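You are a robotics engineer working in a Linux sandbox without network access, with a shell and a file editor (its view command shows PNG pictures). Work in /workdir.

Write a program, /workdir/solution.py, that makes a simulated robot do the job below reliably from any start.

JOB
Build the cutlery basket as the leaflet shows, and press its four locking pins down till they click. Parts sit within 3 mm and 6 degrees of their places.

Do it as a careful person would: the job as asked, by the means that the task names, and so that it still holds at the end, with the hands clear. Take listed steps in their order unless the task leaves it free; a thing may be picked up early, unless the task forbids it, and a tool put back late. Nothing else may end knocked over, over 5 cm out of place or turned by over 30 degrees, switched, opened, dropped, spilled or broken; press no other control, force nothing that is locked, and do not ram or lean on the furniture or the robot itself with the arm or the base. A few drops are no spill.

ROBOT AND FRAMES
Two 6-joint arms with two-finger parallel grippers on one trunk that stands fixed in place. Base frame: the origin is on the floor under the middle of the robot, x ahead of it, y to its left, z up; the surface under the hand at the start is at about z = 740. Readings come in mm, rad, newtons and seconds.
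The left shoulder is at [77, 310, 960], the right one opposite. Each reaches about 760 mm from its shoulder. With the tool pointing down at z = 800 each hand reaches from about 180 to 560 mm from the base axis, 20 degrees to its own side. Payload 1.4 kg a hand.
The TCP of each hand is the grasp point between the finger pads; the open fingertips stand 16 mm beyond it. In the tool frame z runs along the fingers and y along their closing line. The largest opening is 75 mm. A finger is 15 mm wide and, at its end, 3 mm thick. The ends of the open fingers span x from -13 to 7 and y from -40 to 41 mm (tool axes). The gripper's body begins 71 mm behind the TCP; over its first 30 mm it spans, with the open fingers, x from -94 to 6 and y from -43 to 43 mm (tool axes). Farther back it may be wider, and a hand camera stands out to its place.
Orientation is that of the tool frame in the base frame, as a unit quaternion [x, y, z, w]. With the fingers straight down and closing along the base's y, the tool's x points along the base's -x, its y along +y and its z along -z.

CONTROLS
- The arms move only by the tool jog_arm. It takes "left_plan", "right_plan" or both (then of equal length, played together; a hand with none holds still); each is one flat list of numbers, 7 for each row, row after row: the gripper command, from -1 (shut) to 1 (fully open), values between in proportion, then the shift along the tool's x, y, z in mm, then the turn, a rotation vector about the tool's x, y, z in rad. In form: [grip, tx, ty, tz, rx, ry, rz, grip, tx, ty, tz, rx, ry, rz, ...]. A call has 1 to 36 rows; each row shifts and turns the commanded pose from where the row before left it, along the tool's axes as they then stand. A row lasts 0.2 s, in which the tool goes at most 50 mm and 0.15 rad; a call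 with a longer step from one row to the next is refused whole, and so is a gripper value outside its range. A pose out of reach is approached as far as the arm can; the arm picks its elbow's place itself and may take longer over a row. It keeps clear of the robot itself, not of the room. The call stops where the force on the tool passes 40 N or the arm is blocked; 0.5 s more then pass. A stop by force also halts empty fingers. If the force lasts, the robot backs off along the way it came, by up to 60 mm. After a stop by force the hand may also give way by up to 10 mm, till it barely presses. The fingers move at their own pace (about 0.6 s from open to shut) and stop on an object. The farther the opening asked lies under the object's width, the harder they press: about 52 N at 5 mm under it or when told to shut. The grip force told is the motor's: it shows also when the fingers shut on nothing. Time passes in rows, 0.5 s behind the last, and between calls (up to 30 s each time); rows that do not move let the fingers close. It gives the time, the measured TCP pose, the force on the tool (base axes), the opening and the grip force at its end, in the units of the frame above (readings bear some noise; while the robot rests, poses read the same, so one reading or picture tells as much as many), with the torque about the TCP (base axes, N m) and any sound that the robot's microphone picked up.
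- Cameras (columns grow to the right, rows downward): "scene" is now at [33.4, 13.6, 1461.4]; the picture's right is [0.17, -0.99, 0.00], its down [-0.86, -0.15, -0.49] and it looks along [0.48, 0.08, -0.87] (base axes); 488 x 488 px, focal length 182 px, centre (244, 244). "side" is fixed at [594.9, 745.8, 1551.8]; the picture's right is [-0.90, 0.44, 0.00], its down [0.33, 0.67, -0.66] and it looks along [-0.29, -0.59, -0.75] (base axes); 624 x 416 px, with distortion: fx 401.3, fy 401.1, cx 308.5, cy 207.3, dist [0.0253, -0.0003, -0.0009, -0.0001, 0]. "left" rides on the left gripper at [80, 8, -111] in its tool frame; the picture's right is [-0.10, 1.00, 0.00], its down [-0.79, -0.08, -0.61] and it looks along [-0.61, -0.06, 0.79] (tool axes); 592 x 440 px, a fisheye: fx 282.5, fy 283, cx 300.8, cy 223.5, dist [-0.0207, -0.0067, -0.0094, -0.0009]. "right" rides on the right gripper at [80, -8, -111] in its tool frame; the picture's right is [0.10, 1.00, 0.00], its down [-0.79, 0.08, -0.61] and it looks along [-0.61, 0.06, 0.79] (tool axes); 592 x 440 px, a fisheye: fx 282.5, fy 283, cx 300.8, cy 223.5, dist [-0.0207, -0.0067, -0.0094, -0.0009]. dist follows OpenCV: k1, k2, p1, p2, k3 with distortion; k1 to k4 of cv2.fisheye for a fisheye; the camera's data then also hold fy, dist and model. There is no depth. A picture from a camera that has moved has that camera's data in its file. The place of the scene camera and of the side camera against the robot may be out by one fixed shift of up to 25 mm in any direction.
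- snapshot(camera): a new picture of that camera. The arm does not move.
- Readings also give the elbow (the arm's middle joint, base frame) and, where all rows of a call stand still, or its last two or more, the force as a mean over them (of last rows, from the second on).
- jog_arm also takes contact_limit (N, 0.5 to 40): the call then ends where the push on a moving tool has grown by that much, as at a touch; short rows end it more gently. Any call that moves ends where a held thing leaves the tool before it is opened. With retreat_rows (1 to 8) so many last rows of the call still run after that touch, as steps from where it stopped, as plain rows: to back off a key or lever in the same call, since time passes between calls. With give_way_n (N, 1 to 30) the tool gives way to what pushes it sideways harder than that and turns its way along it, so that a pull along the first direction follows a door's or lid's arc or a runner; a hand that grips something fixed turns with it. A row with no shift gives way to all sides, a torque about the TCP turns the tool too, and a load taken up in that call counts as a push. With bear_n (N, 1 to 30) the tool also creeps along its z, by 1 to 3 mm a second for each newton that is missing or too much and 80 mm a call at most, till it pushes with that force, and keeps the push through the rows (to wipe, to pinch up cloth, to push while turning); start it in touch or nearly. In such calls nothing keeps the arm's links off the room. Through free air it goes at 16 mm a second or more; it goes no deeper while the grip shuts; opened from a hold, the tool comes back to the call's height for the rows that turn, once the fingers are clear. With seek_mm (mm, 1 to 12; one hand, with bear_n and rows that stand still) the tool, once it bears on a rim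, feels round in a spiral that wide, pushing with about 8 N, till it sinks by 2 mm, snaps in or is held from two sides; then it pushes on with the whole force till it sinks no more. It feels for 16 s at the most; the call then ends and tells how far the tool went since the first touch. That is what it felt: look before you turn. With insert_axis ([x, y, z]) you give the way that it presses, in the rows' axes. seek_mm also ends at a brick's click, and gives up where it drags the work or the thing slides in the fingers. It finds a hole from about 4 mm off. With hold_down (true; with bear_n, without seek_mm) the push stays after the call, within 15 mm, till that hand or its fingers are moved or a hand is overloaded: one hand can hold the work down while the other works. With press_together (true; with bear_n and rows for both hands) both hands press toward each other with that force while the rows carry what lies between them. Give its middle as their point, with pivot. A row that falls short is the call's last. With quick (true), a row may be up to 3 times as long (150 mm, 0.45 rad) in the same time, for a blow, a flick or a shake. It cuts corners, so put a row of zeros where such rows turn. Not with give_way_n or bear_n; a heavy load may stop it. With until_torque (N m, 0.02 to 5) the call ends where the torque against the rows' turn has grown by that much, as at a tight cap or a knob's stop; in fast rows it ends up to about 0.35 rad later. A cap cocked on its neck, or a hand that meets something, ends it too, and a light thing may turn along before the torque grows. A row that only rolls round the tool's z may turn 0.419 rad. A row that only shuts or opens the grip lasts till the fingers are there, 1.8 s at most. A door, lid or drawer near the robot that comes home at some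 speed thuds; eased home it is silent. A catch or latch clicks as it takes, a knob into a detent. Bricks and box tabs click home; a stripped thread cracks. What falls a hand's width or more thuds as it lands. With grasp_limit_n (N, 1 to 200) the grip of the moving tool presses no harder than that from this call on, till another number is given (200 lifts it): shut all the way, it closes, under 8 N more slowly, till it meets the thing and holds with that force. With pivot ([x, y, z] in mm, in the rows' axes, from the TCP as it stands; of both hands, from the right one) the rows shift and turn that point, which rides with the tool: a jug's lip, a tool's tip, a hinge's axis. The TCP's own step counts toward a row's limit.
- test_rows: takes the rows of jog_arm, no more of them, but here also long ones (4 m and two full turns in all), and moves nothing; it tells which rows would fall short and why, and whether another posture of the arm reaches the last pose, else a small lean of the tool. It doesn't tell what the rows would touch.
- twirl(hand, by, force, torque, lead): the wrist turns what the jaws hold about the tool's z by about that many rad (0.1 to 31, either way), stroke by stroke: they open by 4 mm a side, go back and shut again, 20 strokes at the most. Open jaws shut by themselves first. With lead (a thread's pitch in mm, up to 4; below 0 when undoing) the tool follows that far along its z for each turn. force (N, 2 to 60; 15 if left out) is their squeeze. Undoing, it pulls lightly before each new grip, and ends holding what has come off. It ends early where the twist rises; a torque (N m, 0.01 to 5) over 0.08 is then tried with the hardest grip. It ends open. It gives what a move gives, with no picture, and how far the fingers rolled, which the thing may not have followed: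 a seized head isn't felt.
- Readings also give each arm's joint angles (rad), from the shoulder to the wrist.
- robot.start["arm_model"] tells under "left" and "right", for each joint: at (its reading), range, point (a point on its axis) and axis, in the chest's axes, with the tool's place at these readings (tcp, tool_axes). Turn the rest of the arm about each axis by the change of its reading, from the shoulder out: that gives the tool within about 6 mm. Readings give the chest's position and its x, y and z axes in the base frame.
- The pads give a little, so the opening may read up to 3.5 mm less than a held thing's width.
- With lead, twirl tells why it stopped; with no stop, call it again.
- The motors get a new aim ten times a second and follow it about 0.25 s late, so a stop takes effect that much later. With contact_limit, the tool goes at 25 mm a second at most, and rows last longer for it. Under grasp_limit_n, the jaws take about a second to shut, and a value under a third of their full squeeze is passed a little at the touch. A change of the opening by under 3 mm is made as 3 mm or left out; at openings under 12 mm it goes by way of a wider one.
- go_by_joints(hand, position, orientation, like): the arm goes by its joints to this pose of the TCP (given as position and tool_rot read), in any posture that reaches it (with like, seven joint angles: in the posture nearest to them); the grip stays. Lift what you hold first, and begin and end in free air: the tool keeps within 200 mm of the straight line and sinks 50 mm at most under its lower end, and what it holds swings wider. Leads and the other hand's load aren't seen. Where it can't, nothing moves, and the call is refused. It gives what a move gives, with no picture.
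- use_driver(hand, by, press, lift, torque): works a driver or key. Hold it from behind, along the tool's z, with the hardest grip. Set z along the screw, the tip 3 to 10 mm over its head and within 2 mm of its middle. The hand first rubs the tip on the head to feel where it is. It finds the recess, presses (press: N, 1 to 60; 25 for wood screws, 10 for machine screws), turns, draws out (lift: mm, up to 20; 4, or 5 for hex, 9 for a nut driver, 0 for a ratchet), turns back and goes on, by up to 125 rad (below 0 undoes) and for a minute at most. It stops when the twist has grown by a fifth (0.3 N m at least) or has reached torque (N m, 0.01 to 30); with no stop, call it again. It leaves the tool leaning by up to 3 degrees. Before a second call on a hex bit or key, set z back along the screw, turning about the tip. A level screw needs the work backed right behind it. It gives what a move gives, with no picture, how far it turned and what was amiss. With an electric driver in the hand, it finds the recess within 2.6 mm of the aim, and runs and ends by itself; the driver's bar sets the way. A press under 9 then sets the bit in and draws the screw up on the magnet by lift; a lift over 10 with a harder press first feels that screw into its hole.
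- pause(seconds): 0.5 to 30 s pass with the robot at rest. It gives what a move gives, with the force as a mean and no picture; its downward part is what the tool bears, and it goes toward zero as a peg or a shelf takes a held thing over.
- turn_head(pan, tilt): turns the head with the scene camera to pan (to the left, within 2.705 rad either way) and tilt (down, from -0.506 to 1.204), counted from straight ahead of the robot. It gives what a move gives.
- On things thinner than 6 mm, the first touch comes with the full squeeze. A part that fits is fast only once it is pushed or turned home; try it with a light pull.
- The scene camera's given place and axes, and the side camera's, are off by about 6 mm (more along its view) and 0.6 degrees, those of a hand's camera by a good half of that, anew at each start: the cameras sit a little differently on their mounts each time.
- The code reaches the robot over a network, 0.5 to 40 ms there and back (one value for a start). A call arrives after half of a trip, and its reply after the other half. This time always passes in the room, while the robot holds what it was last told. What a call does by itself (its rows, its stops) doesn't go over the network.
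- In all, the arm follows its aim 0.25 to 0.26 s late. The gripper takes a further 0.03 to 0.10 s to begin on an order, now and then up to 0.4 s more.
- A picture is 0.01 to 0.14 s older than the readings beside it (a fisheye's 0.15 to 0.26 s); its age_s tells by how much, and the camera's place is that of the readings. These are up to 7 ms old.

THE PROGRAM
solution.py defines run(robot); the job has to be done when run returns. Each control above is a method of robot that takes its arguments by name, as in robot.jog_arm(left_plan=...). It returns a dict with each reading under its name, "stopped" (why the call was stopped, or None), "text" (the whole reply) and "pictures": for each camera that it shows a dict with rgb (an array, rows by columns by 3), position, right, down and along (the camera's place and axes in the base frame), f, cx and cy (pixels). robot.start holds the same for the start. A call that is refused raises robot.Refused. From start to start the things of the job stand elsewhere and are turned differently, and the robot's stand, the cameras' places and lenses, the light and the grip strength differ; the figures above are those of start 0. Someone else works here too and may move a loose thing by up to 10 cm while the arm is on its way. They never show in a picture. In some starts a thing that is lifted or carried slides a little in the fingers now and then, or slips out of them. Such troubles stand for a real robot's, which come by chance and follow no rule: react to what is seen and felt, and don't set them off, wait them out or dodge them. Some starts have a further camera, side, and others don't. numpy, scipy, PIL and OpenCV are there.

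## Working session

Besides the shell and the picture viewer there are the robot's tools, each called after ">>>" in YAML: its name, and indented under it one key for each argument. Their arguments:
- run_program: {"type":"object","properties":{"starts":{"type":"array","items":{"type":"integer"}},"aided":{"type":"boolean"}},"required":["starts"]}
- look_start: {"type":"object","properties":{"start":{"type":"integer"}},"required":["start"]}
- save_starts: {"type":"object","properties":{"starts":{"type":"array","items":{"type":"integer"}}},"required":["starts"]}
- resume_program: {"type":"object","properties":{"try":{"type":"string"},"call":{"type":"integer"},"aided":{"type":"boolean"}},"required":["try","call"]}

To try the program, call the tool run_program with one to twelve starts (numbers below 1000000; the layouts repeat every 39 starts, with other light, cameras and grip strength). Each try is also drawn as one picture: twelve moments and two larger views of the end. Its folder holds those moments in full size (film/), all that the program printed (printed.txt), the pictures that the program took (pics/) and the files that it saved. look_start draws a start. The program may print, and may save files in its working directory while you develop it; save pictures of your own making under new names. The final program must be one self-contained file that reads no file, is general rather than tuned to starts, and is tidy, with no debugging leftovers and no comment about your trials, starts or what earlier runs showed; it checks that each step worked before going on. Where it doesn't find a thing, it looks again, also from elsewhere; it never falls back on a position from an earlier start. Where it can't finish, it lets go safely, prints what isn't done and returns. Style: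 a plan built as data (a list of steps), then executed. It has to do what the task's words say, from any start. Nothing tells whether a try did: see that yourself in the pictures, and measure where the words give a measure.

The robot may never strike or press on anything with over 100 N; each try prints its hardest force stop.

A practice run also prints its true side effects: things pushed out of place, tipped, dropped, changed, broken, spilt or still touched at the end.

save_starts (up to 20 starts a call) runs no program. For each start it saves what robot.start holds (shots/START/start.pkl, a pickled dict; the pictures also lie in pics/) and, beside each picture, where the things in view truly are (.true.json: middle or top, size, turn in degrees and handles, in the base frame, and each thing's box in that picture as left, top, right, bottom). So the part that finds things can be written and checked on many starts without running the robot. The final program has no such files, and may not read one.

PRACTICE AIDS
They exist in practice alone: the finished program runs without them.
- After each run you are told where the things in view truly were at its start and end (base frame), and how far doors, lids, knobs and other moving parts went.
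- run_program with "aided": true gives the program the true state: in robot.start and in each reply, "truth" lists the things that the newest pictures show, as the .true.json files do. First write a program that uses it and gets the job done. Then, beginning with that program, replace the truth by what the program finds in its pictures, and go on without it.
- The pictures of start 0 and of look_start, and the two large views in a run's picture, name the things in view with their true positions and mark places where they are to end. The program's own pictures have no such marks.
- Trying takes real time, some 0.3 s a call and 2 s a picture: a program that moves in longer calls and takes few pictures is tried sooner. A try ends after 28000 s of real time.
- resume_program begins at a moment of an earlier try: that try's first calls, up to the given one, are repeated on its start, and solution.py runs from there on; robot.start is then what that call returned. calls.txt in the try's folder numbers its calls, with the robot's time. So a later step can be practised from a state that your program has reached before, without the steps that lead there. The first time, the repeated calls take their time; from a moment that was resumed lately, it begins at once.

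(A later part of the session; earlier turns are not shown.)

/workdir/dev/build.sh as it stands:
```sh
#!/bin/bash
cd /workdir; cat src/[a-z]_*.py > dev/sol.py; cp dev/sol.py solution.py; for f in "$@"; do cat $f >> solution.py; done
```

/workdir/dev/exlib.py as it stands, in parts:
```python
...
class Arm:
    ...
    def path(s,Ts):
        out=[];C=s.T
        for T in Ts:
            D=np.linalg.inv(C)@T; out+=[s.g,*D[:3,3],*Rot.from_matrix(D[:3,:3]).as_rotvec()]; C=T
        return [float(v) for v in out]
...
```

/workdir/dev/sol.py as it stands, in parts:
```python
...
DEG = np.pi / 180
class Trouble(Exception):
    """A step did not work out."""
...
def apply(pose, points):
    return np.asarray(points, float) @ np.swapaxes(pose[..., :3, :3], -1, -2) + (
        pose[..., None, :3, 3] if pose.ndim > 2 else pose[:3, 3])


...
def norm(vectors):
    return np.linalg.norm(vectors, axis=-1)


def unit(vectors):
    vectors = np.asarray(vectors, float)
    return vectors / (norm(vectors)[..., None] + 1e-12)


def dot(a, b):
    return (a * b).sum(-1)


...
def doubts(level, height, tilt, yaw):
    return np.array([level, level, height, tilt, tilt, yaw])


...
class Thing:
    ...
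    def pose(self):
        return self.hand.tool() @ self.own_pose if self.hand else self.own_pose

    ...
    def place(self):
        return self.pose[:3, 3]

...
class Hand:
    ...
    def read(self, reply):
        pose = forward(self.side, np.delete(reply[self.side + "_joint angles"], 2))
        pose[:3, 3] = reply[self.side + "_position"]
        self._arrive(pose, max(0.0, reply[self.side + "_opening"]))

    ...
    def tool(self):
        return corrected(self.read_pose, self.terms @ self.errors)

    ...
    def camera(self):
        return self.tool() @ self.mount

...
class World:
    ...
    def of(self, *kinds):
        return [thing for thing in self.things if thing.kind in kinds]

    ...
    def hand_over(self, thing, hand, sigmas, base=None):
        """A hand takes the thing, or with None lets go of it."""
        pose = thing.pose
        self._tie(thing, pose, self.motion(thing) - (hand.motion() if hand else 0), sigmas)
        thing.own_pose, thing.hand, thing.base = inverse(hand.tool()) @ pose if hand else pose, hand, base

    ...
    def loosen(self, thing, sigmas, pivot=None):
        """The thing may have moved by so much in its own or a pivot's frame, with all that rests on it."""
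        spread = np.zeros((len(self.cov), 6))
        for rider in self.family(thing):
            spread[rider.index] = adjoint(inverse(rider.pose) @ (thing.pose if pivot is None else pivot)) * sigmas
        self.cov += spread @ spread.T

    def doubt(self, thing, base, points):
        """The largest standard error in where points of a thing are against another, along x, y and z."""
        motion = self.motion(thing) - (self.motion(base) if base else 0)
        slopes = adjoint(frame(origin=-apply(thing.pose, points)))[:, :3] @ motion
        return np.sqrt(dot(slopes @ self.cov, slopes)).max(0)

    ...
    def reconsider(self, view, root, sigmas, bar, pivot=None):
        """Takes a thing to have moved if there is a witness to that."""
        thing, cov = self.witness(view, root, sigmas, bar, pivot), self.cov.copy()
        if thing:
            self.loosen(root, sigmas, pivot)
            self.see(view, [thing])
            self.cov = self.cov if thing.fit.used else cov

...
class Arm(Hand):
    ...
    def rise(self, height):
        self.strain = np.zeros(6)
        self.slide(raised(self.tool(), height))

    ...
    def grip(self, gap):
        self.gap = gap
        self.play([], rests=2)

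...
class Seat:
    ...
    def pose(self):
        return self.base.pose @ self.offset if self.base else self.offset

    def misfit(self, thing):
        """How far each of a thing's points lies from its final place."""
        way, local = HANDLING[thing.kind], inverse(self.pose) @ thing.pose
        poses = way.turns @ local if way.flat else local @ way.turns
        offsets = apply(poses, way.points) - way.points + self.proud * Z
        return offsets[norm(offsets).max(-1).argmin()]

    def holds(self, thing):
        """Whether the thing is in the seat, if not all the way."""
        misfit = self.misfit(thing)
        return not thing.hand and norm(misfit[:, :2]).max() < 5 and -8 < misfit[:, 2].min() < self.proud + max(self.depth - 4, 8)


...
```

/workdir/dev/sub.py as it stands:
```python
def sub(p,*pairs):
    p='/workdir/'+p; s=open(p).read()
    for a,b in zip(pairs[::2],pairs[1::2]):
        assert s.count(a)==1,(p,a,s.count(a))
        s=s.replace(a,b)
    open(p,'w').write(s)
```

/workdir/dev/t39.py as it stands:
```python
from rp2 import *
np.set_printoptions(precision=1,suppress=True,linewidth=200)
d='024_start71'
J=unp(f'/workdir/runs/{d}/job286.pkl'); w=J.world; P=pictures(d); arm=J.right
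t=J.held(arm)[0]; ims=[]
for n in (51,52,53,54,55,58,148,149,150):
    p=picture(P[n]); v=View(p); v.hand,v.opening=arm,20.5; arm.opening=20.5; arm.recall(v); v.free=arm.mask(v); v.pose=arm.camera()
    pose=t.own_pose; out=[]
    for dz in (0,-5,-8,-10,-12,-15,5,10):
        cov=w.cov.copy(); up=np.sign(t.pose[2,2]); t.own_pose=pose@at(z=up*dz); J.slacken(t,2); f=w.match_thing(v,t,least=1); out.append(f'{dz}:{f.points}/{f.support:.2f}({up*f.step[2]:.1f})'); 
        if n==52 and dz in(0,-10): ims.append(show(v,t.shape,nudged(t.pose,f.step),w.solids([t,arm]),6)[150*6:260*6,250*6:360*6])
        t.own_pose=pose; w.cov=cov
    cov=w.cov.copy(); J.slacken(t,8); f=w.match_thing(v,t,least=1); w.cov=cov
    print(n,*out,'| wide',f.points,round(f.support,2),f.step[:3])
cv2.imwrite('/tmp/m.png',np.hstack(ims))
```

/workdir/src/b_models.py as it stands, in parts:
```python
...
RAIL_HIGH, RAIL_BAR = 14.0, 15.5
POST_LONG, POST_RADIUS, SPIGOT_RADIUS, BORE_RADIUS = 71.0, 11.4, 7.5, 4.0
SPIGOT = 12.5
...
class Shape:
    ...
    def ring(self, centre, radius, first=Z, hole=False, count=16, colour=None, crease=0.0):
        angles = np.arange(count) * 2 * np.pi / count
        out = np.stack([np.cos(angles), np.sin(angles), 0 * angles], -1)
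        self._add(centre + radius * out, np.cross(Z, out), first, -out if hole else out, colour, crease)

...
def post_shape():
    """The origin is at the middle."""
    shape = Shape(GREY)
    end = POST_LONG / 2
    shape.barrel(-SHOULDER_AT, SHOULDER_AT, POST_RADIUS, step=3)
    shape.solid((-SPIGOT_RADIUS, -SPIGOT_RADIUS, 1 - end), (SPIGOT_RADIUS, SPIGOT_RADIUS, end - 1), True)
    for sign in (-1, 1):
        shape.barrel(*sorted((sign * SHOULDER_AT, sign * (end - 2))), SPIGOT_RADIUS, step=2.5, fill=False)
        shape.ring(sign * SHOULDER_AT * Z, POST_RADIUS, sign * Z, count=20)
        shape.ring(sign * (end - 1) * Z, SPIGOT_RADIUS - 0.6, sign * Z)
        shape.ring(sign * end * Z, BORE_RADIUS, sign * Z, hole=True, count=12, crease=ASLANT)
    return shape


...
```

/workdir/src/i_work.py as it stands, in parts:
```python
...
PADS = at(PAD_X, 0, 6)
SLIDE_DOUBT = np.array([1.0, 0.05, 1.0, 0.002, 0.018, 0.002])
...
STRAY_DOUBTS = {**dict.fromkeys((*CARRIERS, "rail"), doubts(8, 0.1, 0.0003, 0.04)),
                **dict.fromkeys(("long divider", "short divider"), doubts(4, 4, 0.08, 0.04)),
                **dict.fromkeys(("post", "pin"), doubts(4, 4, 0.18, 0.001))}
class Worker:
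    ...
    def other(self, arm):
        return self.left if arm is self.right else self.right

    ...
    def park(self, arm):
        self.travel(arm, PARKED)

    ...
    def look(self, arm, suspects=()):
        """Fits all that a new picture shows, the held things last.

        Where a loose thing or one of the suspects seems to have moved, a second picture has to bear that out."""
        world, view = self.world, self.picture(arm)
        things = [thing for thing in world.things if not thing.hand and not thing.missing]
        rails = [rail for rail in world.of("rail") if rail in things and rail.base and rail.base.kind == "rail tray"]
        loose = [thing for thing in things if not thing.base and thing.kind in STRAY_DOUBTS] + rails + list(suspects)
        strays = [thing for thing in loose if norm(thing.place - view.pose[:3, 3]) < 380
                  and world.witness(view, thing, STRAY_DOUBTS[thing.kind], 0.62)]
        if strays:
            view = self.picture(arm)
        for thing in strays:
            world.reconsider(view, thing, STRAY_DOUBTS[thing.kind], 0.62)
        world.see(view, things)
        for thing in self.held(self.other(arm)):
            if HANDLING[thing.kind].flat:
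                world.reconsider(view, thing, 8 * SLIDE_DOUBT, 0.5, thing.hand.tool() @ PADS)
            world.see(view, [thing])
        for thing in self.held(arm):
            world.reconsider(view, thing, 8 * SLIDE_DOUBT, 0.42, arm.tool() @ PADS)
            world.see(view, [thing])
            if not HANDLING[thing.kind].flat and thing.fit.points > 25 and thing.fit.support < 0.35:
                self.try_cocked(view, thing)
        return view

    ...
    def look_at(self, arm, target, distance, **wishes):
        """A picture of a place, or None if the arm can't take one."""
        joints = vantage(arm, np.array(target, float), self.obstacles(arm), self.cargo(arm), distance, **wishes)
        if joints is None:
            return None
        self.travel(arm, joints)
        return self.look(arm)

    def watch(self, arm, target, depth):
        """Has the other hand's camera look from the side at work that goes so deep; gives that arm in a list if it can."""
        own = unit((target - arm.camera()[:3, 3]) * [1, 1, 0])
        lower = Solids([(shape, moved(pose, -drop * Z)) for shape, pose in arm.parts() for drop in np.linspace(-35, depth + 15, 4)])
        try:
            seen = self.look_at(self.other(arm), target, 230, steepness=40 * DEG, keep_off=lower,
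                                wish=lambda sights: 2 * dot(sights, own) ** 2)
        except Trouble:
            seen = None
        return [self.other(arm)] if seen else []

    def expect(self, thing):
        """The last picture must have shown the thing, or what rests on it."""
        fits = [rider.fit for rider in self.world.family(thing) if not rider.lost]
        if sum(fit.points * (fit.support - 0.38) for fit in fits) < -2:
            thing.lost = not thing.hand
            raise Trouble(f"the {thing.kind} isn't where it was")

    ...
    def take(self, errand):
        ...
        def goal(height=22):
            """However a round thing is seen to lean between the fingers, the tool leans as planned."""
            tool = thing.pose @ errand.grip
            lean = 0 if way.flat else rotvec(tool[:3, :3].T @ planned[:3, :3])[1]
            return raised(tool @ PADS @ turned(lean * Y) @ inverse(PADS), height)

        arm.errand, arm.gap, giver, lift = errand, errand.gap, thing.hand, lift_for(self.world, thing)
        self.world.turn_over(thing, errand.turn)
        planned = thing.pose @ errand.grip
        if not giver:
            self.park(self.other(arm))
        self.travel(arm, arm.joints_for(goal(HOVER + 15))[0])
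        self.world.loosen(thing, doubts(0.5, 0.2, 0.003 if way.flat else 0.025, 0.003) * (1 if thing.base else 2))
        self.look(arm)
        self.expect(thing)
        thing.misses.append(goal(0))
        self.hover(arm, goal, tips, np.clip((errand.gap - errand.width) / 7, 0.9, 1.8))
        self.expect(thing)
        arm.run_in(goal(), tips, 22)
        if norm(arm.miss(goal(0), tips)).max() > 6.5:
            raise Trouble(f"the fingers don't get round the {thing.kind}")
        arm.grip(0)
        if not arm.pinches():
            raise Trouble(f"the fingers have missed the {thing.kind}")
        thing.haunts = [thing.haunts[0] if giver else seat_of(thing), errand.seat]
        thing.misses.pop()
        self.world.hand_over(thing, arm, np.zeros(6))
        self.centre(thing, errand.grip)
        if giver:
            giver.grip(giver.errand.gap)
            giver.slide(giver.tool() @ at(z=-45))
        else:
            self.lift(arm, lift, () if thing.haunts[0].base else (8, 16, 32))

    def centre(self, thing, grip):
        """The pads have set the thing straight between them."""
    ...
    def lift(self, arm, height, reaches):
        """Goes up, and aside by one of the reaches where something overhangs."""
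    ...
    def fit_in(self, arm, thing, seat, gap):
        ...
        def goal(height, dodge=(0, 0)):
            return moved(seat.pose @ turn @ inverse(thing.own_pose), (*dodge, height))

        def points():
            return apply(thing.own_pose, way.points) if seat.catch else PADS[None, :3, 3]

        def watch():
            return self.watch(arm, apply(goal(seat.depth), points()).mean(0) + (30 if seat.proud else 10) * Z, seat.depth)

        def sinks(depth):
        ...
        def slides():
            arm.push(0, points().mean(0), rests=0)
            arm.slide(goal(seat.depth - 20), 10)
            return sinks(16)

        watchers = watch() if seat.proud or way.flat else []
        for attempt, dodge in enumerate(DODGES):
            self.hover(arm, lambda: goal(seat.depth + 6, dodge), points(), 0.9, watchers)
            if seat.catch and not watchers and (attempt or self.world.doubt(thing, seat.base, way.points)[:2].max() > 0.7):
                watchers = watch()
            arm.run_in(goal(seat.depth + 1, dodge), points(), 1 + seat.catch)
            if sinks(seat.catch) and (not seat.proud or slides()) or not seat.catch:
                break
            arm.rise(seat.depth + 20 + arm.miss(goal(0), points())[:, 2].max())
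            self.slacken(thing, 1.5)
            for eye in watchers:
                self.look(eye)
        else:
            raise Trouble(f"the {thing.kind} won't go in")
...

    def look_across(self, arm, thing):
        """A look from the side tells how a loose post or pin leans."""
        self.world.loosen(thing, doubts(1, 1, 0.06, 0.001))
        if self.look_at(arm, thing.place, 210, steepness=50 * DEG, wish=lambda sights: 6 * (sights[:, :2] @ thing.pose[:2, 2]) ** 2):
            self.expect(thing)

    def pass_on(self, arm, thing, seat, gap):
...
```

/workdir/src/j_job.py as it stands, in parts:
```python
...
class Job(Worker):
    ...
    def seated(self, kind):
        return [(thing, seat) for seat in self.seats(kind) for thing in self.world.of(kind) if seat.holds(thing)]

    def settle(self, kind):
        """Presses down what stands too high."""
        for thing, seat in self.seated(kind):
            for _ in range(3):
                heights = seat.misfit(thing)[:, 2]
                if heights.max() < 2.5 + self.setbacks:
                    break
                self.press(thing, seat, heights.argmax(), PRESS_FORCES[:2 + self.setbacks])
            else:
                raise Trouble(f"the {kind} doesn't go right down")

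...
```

```bash
cd /workdir; cat dev/sub.py; python3 - <<'E'
import sys; sys.path.insert(0,'dev')
from sub import sub
sub('src/b_models.py',"71.0, 11.4, 7.5, 4.0","71.0, 11.4, 7.5, 4.25",
"shape.ring(sign * (end - 1) * Z, SPIGOT_RADIUS - 0.6, sign * Z)","shape.ring(sign * (end - 0.2) * Z, SPIGOT_RADIUS - 1.1, sign * Z)")
E
dev/build.sh dev/log.py; cd dev; python3 t39.py; grep -h -A6 '"post"\| post"' ../shots/0/pics/000_scene.true.json | head -30
```

```text
def sub(p,*pairs):
    p='/workdir/'+p; s=open(p).read()
    for a,b in zip(pairs[::2],pairs[1::2]):
        assert s.count(a)==1,(p,a,s.count(a))
        s=s.replace(a,b)
    open(p,'w').write(s)
51 0:31/0.66(0.7) -5:31/0.76(0.8) -8:32/0.76(2.3) -10:33/0.74(3.4) -12:33/0.72(4.1) -15:33/0.72(5.7) 5:31/0.65(-2.2) 10:30/0.51(-0.6) | wide 32 0.8 [ 1.3  0.2 -5.6]
52 0:30/0.63(2.1) -5:33/0.69(-0.5) -8:33/0.71(1.1) -10:33/0.72(2.2) -12:32/0.70(3.4) -15:33/0.49(-0.9) 5:29/0.65(-0.8) 10:28/0.56(1.9) | wide 33 0.75 [ 1.4  0.3 -7.9]
53 0:33/0.56(0.6) -5:31/0.70(-0.4) -8:32/0.70(0.6) -10:32/0.73(1.9) -12:33/0.73(2.8) -15:33/0.72(4.7) 5:33/0.55(-2.3) 10:27/0.61(-1.0) | wide 33 0.77 [ 1.   0.4 -8.8]
54 0:33/0.52(0.2) -5:31/0.64(-0.2) -8:32/0.64(1.3) -10:36/0.49(-1.6) -12:36/0.50(-1.1) -15:37/0.48(0.1) 5:31/0.54(-1.6) 10:28/0.56(1.1) | wide 29 0.75 [-2.   0.3 -4.6]
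55 0:33/0.58(0.5) -5:32/0.69(-0.4) -8:32/0.71(1.3) -10:32/0.70(2.6) -12:33/0.70(3.7) -15:35/0.47(1.3) 5:32/0.56(-1.9) 10:27/0.60(0.2) | wide 33 0.6 [ 2.5  0.1 -0.8]
58 0:33/0.61(-0.1) -5:31/0.70(-0.7) -8:32/0.70(0.8) -10:32/0.72(1.8) -12:33/0.71(2.7) -15:33/0.69(4.6) 5:33/0.57(-2.5) 10:27/0.56(-0.8) | wide 32 0.73 [ 1.4  0.1 -8. ]
148 0:32/0.56(0.2) -5:34/0.74(-1.5) -8:34/0.76(0.2) -10:34/0.77(1.5) -12:34/0.78(2.8) -15:37/0.51(-0.2) 5:32/0.55(-1.9) 10:30/0.53(-0.2) | wide 34 0.8 [ 2.3  0.2 -8.7]
149 0:34/0.75(-5.1) -5:34/0.82(-2.1) -8:34/0.84(-0.0) -10:34/0.86(1.4) -12:34/0.86(2.7) -15:34/0.85(4.7) 5:33/0.60(-2.1) 10:30/0.57(-0.4) | wide 34 0.88 [ 1.7  0.2 -8.7]
150 0:34/0.72(-4.0) -5:34/0.80(-1.5) -8:34/0.81(0.5) -10:34/0.81(1.8) -12:34/0.82(3.3) -15:34/0.81(5.2) 5:32/0.57(-2.0) 10:30/0.56(-0.6) | wide 34 0.84 [ 2.1  0.  -7.9]
{"time_s": 0.0, "things": [{"name": "cutlery basket", "centre": [445.0, 51.0, 775.0], "size": [280.0, 210.0, 70.0], "yaw": 177.0, "tilt": 0, "foot_top_z": [740.0, 810.0], "box": [219, 202, 282, 273]}, {"name": "long divider", "centre": [412.0, 372.0, 782.0], "size": [266.0, 4.0, 76.0], "yaw": -1.0, "tilt": 0, "foot_top_z": [744.0, 820.0], "box": [162, 201, 191, 261]}, {"name": "long divider", "centre": [411.0, 327.0, 782.0], "size": [266.0, 4.0, 76.0], "yaw": -1.0, "tilt": 0, "foot_top_z": [744.0, 820.0], "box": [174, 202, 200, 263]}, {"name": "short divider", "centre": [413.0, 507.0, 782.0], "size": [196.0, 4.0, 76.0], "yaw": -1.0, "tilt": 0, "foot_top_z": [744.0, 820.0], "box": [134, 202, 160, 248]}, {"name": "short divider", "centre": [413.0, 462.0, 782.0], "size": [196.0, 4.0, 76.0], "yaw": -1.0, "tilt": 0, "foot_top_z": [744.0, 820.0], "box": [144, 204, 170, 250]}, {"name": "short divider", "centre": [412.0, 417.0, 782.0], "size": [196.0, 4.0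, 76.0], "yaw": -1.0, "tilt": 0, "foot_top_z": [744.0, 820.0], "box": [155, 205, 178, 251]}, {"name": "top rail", "centre": [435.0, -240.0, 751.0], "size": [280.0, 210.0, 14.0], "yaw": 0.0, "tilt": 0, "foot_top_z": [744.0, 758.0], "box": [293, 223, 349, 287]}, {"name": "corner post", "centre": [360.0, -213.0, 784.0], "size": [23.0, 23.0, 71.0], "yaw": -90.0, "tilt": 0, "foot_top_z": [749.0, 820.0], "box": [311, 259, 318, 267]}, {"name": "corner post", "centre": [547.0, -84.0, 780.0], "size": [23.0, 23.0, 71.0], "yaw": 150.0, "tilt": 36, "foot_top_z": [741.0, 818.0]}, {"name": "corner post", "centre": [460.0, -213.0, 784.0], "size": [23.0, 23.0, 71.0], "yaw": -90.0, "tilt": 0, "foot_top_z": [749.0, 820.0]}, {"name": "corner post", "centre": [593.0, -93.0, 775.0], "size": [23.0, 23.0, 71.0], "yaw": -141.0, "tilt": 0, "foot_top_z": [740.0, 811.0]}, {"name": "locking pin", "centre": [361.0, -269.0, 797.0], "size": [24.0, 24.0, 98.0], "yaw": -90.0, "tilt": 2, "foot_top_z": [747.0, 847.0], "box": [329, 255, 341, 266]}, {"name": "locking pin", "centre": [410.0, -269.0, 797.0], "size": [24.0, 24.0, 98.0], "yaw": -90.0, "tilt": 2, "foot_top_z": [748.0, 846.0], "box": [328, 244, 340, 255]}, {"name": "locking pin", "centre": [460.0, -269.0, 797.0], "size": [24.0, 24.0, 98.0], "yaw": -90.0, "tilt": 2, "foot_top_z": [748.0, 846.0]}, {"name": "locking pin", "centre": [511.0, -267.0, 797.0], "size": [24.0, 24.0, 98.0], "yaw": -90.0, "tilt": 2, "foot_top_z": [748.0, 846.0]}, {"name": "rail tray", "centre": [435.0, -240.0, 762.0], "size": [270.0, 340.0, 44.0], "yaw": -90.0, "tilt": 0, "foot_top_z": [740.0, 784.0], "box": [285, 219, 356, 296]}]}
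```

```bash
cd /workdir; grep -h "PRESS" runs/02[024]_*/log.txt | awk '{print $3,$4}' | sed 's/ \[.*//' | sort | uniq -c; grep "PRESS \(post\|rail\|short\|long\)" runs/02[24]_*/log.txt | cut -c6-120 | head -60
```

```text
      8 long divider
    116 pin
     30 post
022_start59/log.txt:[677|367] PRESS post [ 244.6 -164.   837.1] 3.5
022_start59/log.txt:[696|380] PRESS post [ 244.5 -164.8  836.1] 2.6
022_start59/log.txt:[713|394] PRESS post [ 243.9 -165.2  836.5] 3.1
022_start59/log.txt:[731|408] PRESS post [ 243.8 -165.2  836.8] 3.4
022_start59/log.txt:[752|426] PRESS post [ 243.8 -165.3  837. ] 3.7
022_start59/log.txt:[774|443] PRESS post [ 243.7 -165.4  836.9] 3.6
022_start59/log.txt:[793|459] PRESS post [ 243.9 -165.4  836.6] 3.3
022_start59/log.txt:[813|475] PRESS post [ 243.9 -165.3  836.3] 3.1
022_start59/log.txt:[836|495] PRESS post [ 243.5 -165.4  836.7] 3.6
022_start59/log.txt:[860|514] PRESS post [ 243.5 -165.3  836.4] 3.3
022_start59/log.txt:[882|532] PRESS post [ 243.3 -165.5  836.8] 3.7
022_start59/log.txt:[904|550] PRESS post [ 243.3 -165.3  836.3] 3.2
022_start59/log.txt:[928|570] PRESS post [ 243.6 -165.4  836.2] 3.1
022_start59/log.txt:[952|589] PRESS post [ 243.4 -165.4  836.7] 3.7
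022_start59/log.txt:[976|609] PRESS post [ 243.3 -165.5  836.7] 3.7
022_start59/log.txt:[1001|629] PRESS post [ 243.4 -165.5  836.3] 3.3
022_start59/log.txt:[1027|651] PRESS post [ 243.3 -165.5  836.4] 3.4
022_start59/log.txt:[1054|672] PRESS post [ 243.3 -165.5  836.3] 3.3
022_start59/log.txt:[1078|692] PRESS post [ 243.1 -165.6  836.5] 3.5
022_start59/log.txt:[1100|710] PRESS post [ 243.2 -165.3  836.1] 3.2
022_start59/log.txt:[1126|732] PRESS post [ 243.1 -165.4  836.2] 3.3
022_start59/log.txt:[1148|750] PRESS post [ 243.1 -165.3  835.8] 2.8
022_start59/log.txt:[1171|768] PRESS post [ 243.  -165.3  836. ] 3.1
022_start59/log.txt:[1194|786] PRESS post [ 242.8 -165.5  836.5] 3.6
022_start59/log.txt:[1222|810] PRESS post [ 243.  -165.5  836.6] 3.7
022_start59/log.txt:[1246|830] PRESS post [ 242.8 -165.3  836.4] 3.5
022_start59/log.txt:[1270|849] PRESS post [ 242.6 -165.4  837.1] 4.2
022_start59/log.txt:[1295|869] PRESS post [ 242.6 -165.5  836.6] 3.7
024_start64/log.txt:[342|168] PRESS long divider [420.9 -53.6 745.4] 2.9
024_start64/log.txt:[373|185] PRESS long divider [424.8 -54.2 748.8] 6.4
024_start64/log.txt:[391|199] PRESS long divider [425.1 -54.1 748.4] 5.7
024_start64/log.txt:[413|217] PRESS long divider [425.1 -53.9 748.5] 5.6
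024_start64/log.txt:[432|233] PRESS long divider [425.2 -54.  747.7] 5.1
024_start64/log.txt:[455|250] PRESS long divider [425.2 -53.7 747.9] 4.9
024_start64/log.txt:[480|271] PRESS long divider [425.3 -53.8 748. ] 5.0
024_start64/log.txt:[505|290] PRESS long divider [425.4 -53.8 748.2] 5.1
```

```bash
cd /workdir; python3 - <<'E'
import sys; sys.path.insert(0,'dev')
from sub import sub
sub('src/i_work.py',
'''        loose = [thing for thing in things if not thing.base and thing.kind in STRAY_DOUBTS] + rails + list(suspects)
''','''        facing = [thing for thing in suspects if abs(unit(thing.place - view.pose[:3, 3]) @ thing.pose[:3, 1]) > 0.4]
        loose = [thing for thing in things if not thing.base and thing.kind in STRAY_DOUBTS] + rails + facing
''',
'''        Where a loose thing or one of the suspects seems to have moved, a second picture has to bear that out."""''',
'''        Where a loose thing seems to have moved, or a suspect divider that shows its face, a second picture
        has to bear that out."""''',
'''            world.reconsider(view, thing, 8 * SLIDE_DOUBT, 0.42, arm.tool() @ PADS)
''','''            world.reconsider(view, thing, 8 * SLIDE_DOUBT, 0.62 if thing.kind == "post" else 0.42, arm.tool() @ PADS)
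''',
'''    def watch(self, arm, target, depth):
        """Has the other hand's camera look from the side at work that goes so deep; gives that arm in a list if it can."""
        own = unit((target - arm.camera()[:3, 3]) * [1, 1, 0])
''','''    def watch(self, arm, target, depth, afresh):
        """Has the other hand's camera look from the side at work that goes so deep; gives that arm in a list if it can.

        Afresh, it keeps away from where it has looked so far."""
        own, last = unit((target - arm.camera()[:3, 3]) * [1, 1, 0]), unit(target - self.other(arm).camera()[:3, 3])
''',
'''wish=lambda sights: 2 * dot(sights, own) ** 2)''',
'''wish=lambda sights: 2 * dot(sights, own) ** 2 + 8 * afresh * np.exp(-8 * norm(sights - last) ** 2))''',
'''        def watch():
            return self.watch(arm, apply(goal(seat.depth), points()).mean(0) + (30 if seat.proud else 10) * Z, seat.depth)
''','''        def watch(afresh=False):
            return self.watch(arm, apply(goal(seat.depth), points()).mean(0) + (30 if seat.proud else 10) * Z, seat.depth, afresh)
''',
'''            if seat.catch and not watchers and (attempt or self.world.doubt(thing, seat.base, way.points)[:2].max() > 0.7):
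                watchers = watch()
''','''            if watchers and attempt % 3 == 2:
                watchers = watch(afresh=True)
            elif seat.catch and not watchers and (attempt or self.world.doubt(thing, seat.base, way.points)[:2].max() > 0.7):
                watchers = watch()
''',
'''        self.expect(thing)
        if not seat.catch:
            self.look_across(arm, thing)
''','''        self.expect(thing)
        if not seat.catch:
            self.look_across(arm, thing, doubts(1, 1, 0.06, 0.001))
        elif not seat.holds(thing):
            thing.lost, thing.haunts = True, [seat]
            raise Trouble(f"the {thing.kind} isn't in its seat")
''',
'''    def look_across(self, arm, thing):
        """A look from the side tells how a loose post or pin leans."""
        self.world.loosen(thing, doubts(1, 1, 0.06, 0.001))
        if self.look_at(arm, thing.place, 210, steepness=50 * DEG, wish=lambda sights: 6 * (sights[:, :2] @ thing.pose[:2, 2]) ** 2):
            self.expect(thing)
''','''    def look_across(self, arm, thing, sigmas):
        """A look from the side tells how a thing leans and how deep it sits."""
        divider = "divider" in thing.kind
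        lengthwise = thing.pose[:2, 0 if divider else 2]
        self.park(self.other(arm))
        self.world.loosen(thing, sigmas)
        if self.look_at(arm, thing.place + 70 * divider * Z, 210, steepness=50 * DEG,
                        wish=lambda sights: 6 * (sights[:, :2] @ lengthwise) ** 2):
            self.expect(thing)
''',
'''        else:
            self.lift(arm, lift, () if thing.haunts[0].base else (8, 16, 32))
''','''            return
        if lift > way.lift:
            self.tug(arm, thing)
        self.lift(arm, lift, () if thing.haunts[0].base else (8, 16, 32))

    def tug(self, arm, thing):
        """Makes sure that a divider comes free of the basket; one that takes the basket along is left in it."""
        arm.rise(15)
        self.look(arm)
        try:
            self.expect(*self.world.of("basket"))
        except Trouble:
            arm.rise(-15)
            arm.grip(arm.errand.gap)
            self.world.hand_over(thing, None, np.zeros(6))
            thing.lost = True
            raise
''')
sub('src/j_job.py',
'''        """Presses down what stands too high."""
        for thing, seat in self.seated(kind):
            for _ in range(3):
                heights = seat.misfit(thing)[:, 2]
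''','''        """Presses down what stands too high, also when seen from the side."""
        for thing, seat in self.seated(kind):
            for _ in range(3):
                if seat.misfit(thing)[:, 2].max() >= 2.5 + self.setbacks:
                    self.look_across(self.left if thing.place[1] > 0 else self.right, thing, doubts(0.3, 2.5, 0.012, 0.001))
                heights = seat.misfit(thing)[:, 2]
''')
E
grep -n "def expect" -A8 src/i_work.py
```

```text
112:    def expect(self, thing):
113-        """The last picture must have shown the thing, or what rests on it."""
114-        fits = [rider.fit for rider in self.world.family(thing) if not rider.lost]
115-        if sum(fit.points * (fit.support - 0.38) for fit in fits) < -2:
116-            thing.lost = not thing.hand
117-            raise Trouble(f"the {thing.kind} isn't where it was")
118-
119-    def hover(self, arm, goal, points, slack, watchers=()):
120-        """Comes to rest at a pose that depends on what is seen there, keeping higher till the arm gets it right."""
```

```bash
cd /workdir; dev/build.sh dev/log.py; python3 -m pyflakes dev/sol.py 2>/dev/null | head; python3 -c "import ast;ast.parse(open('solution.py').read())"; rm -rf old/src_b7; cp -r src old/src_b7
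```

```text
(no output)
```

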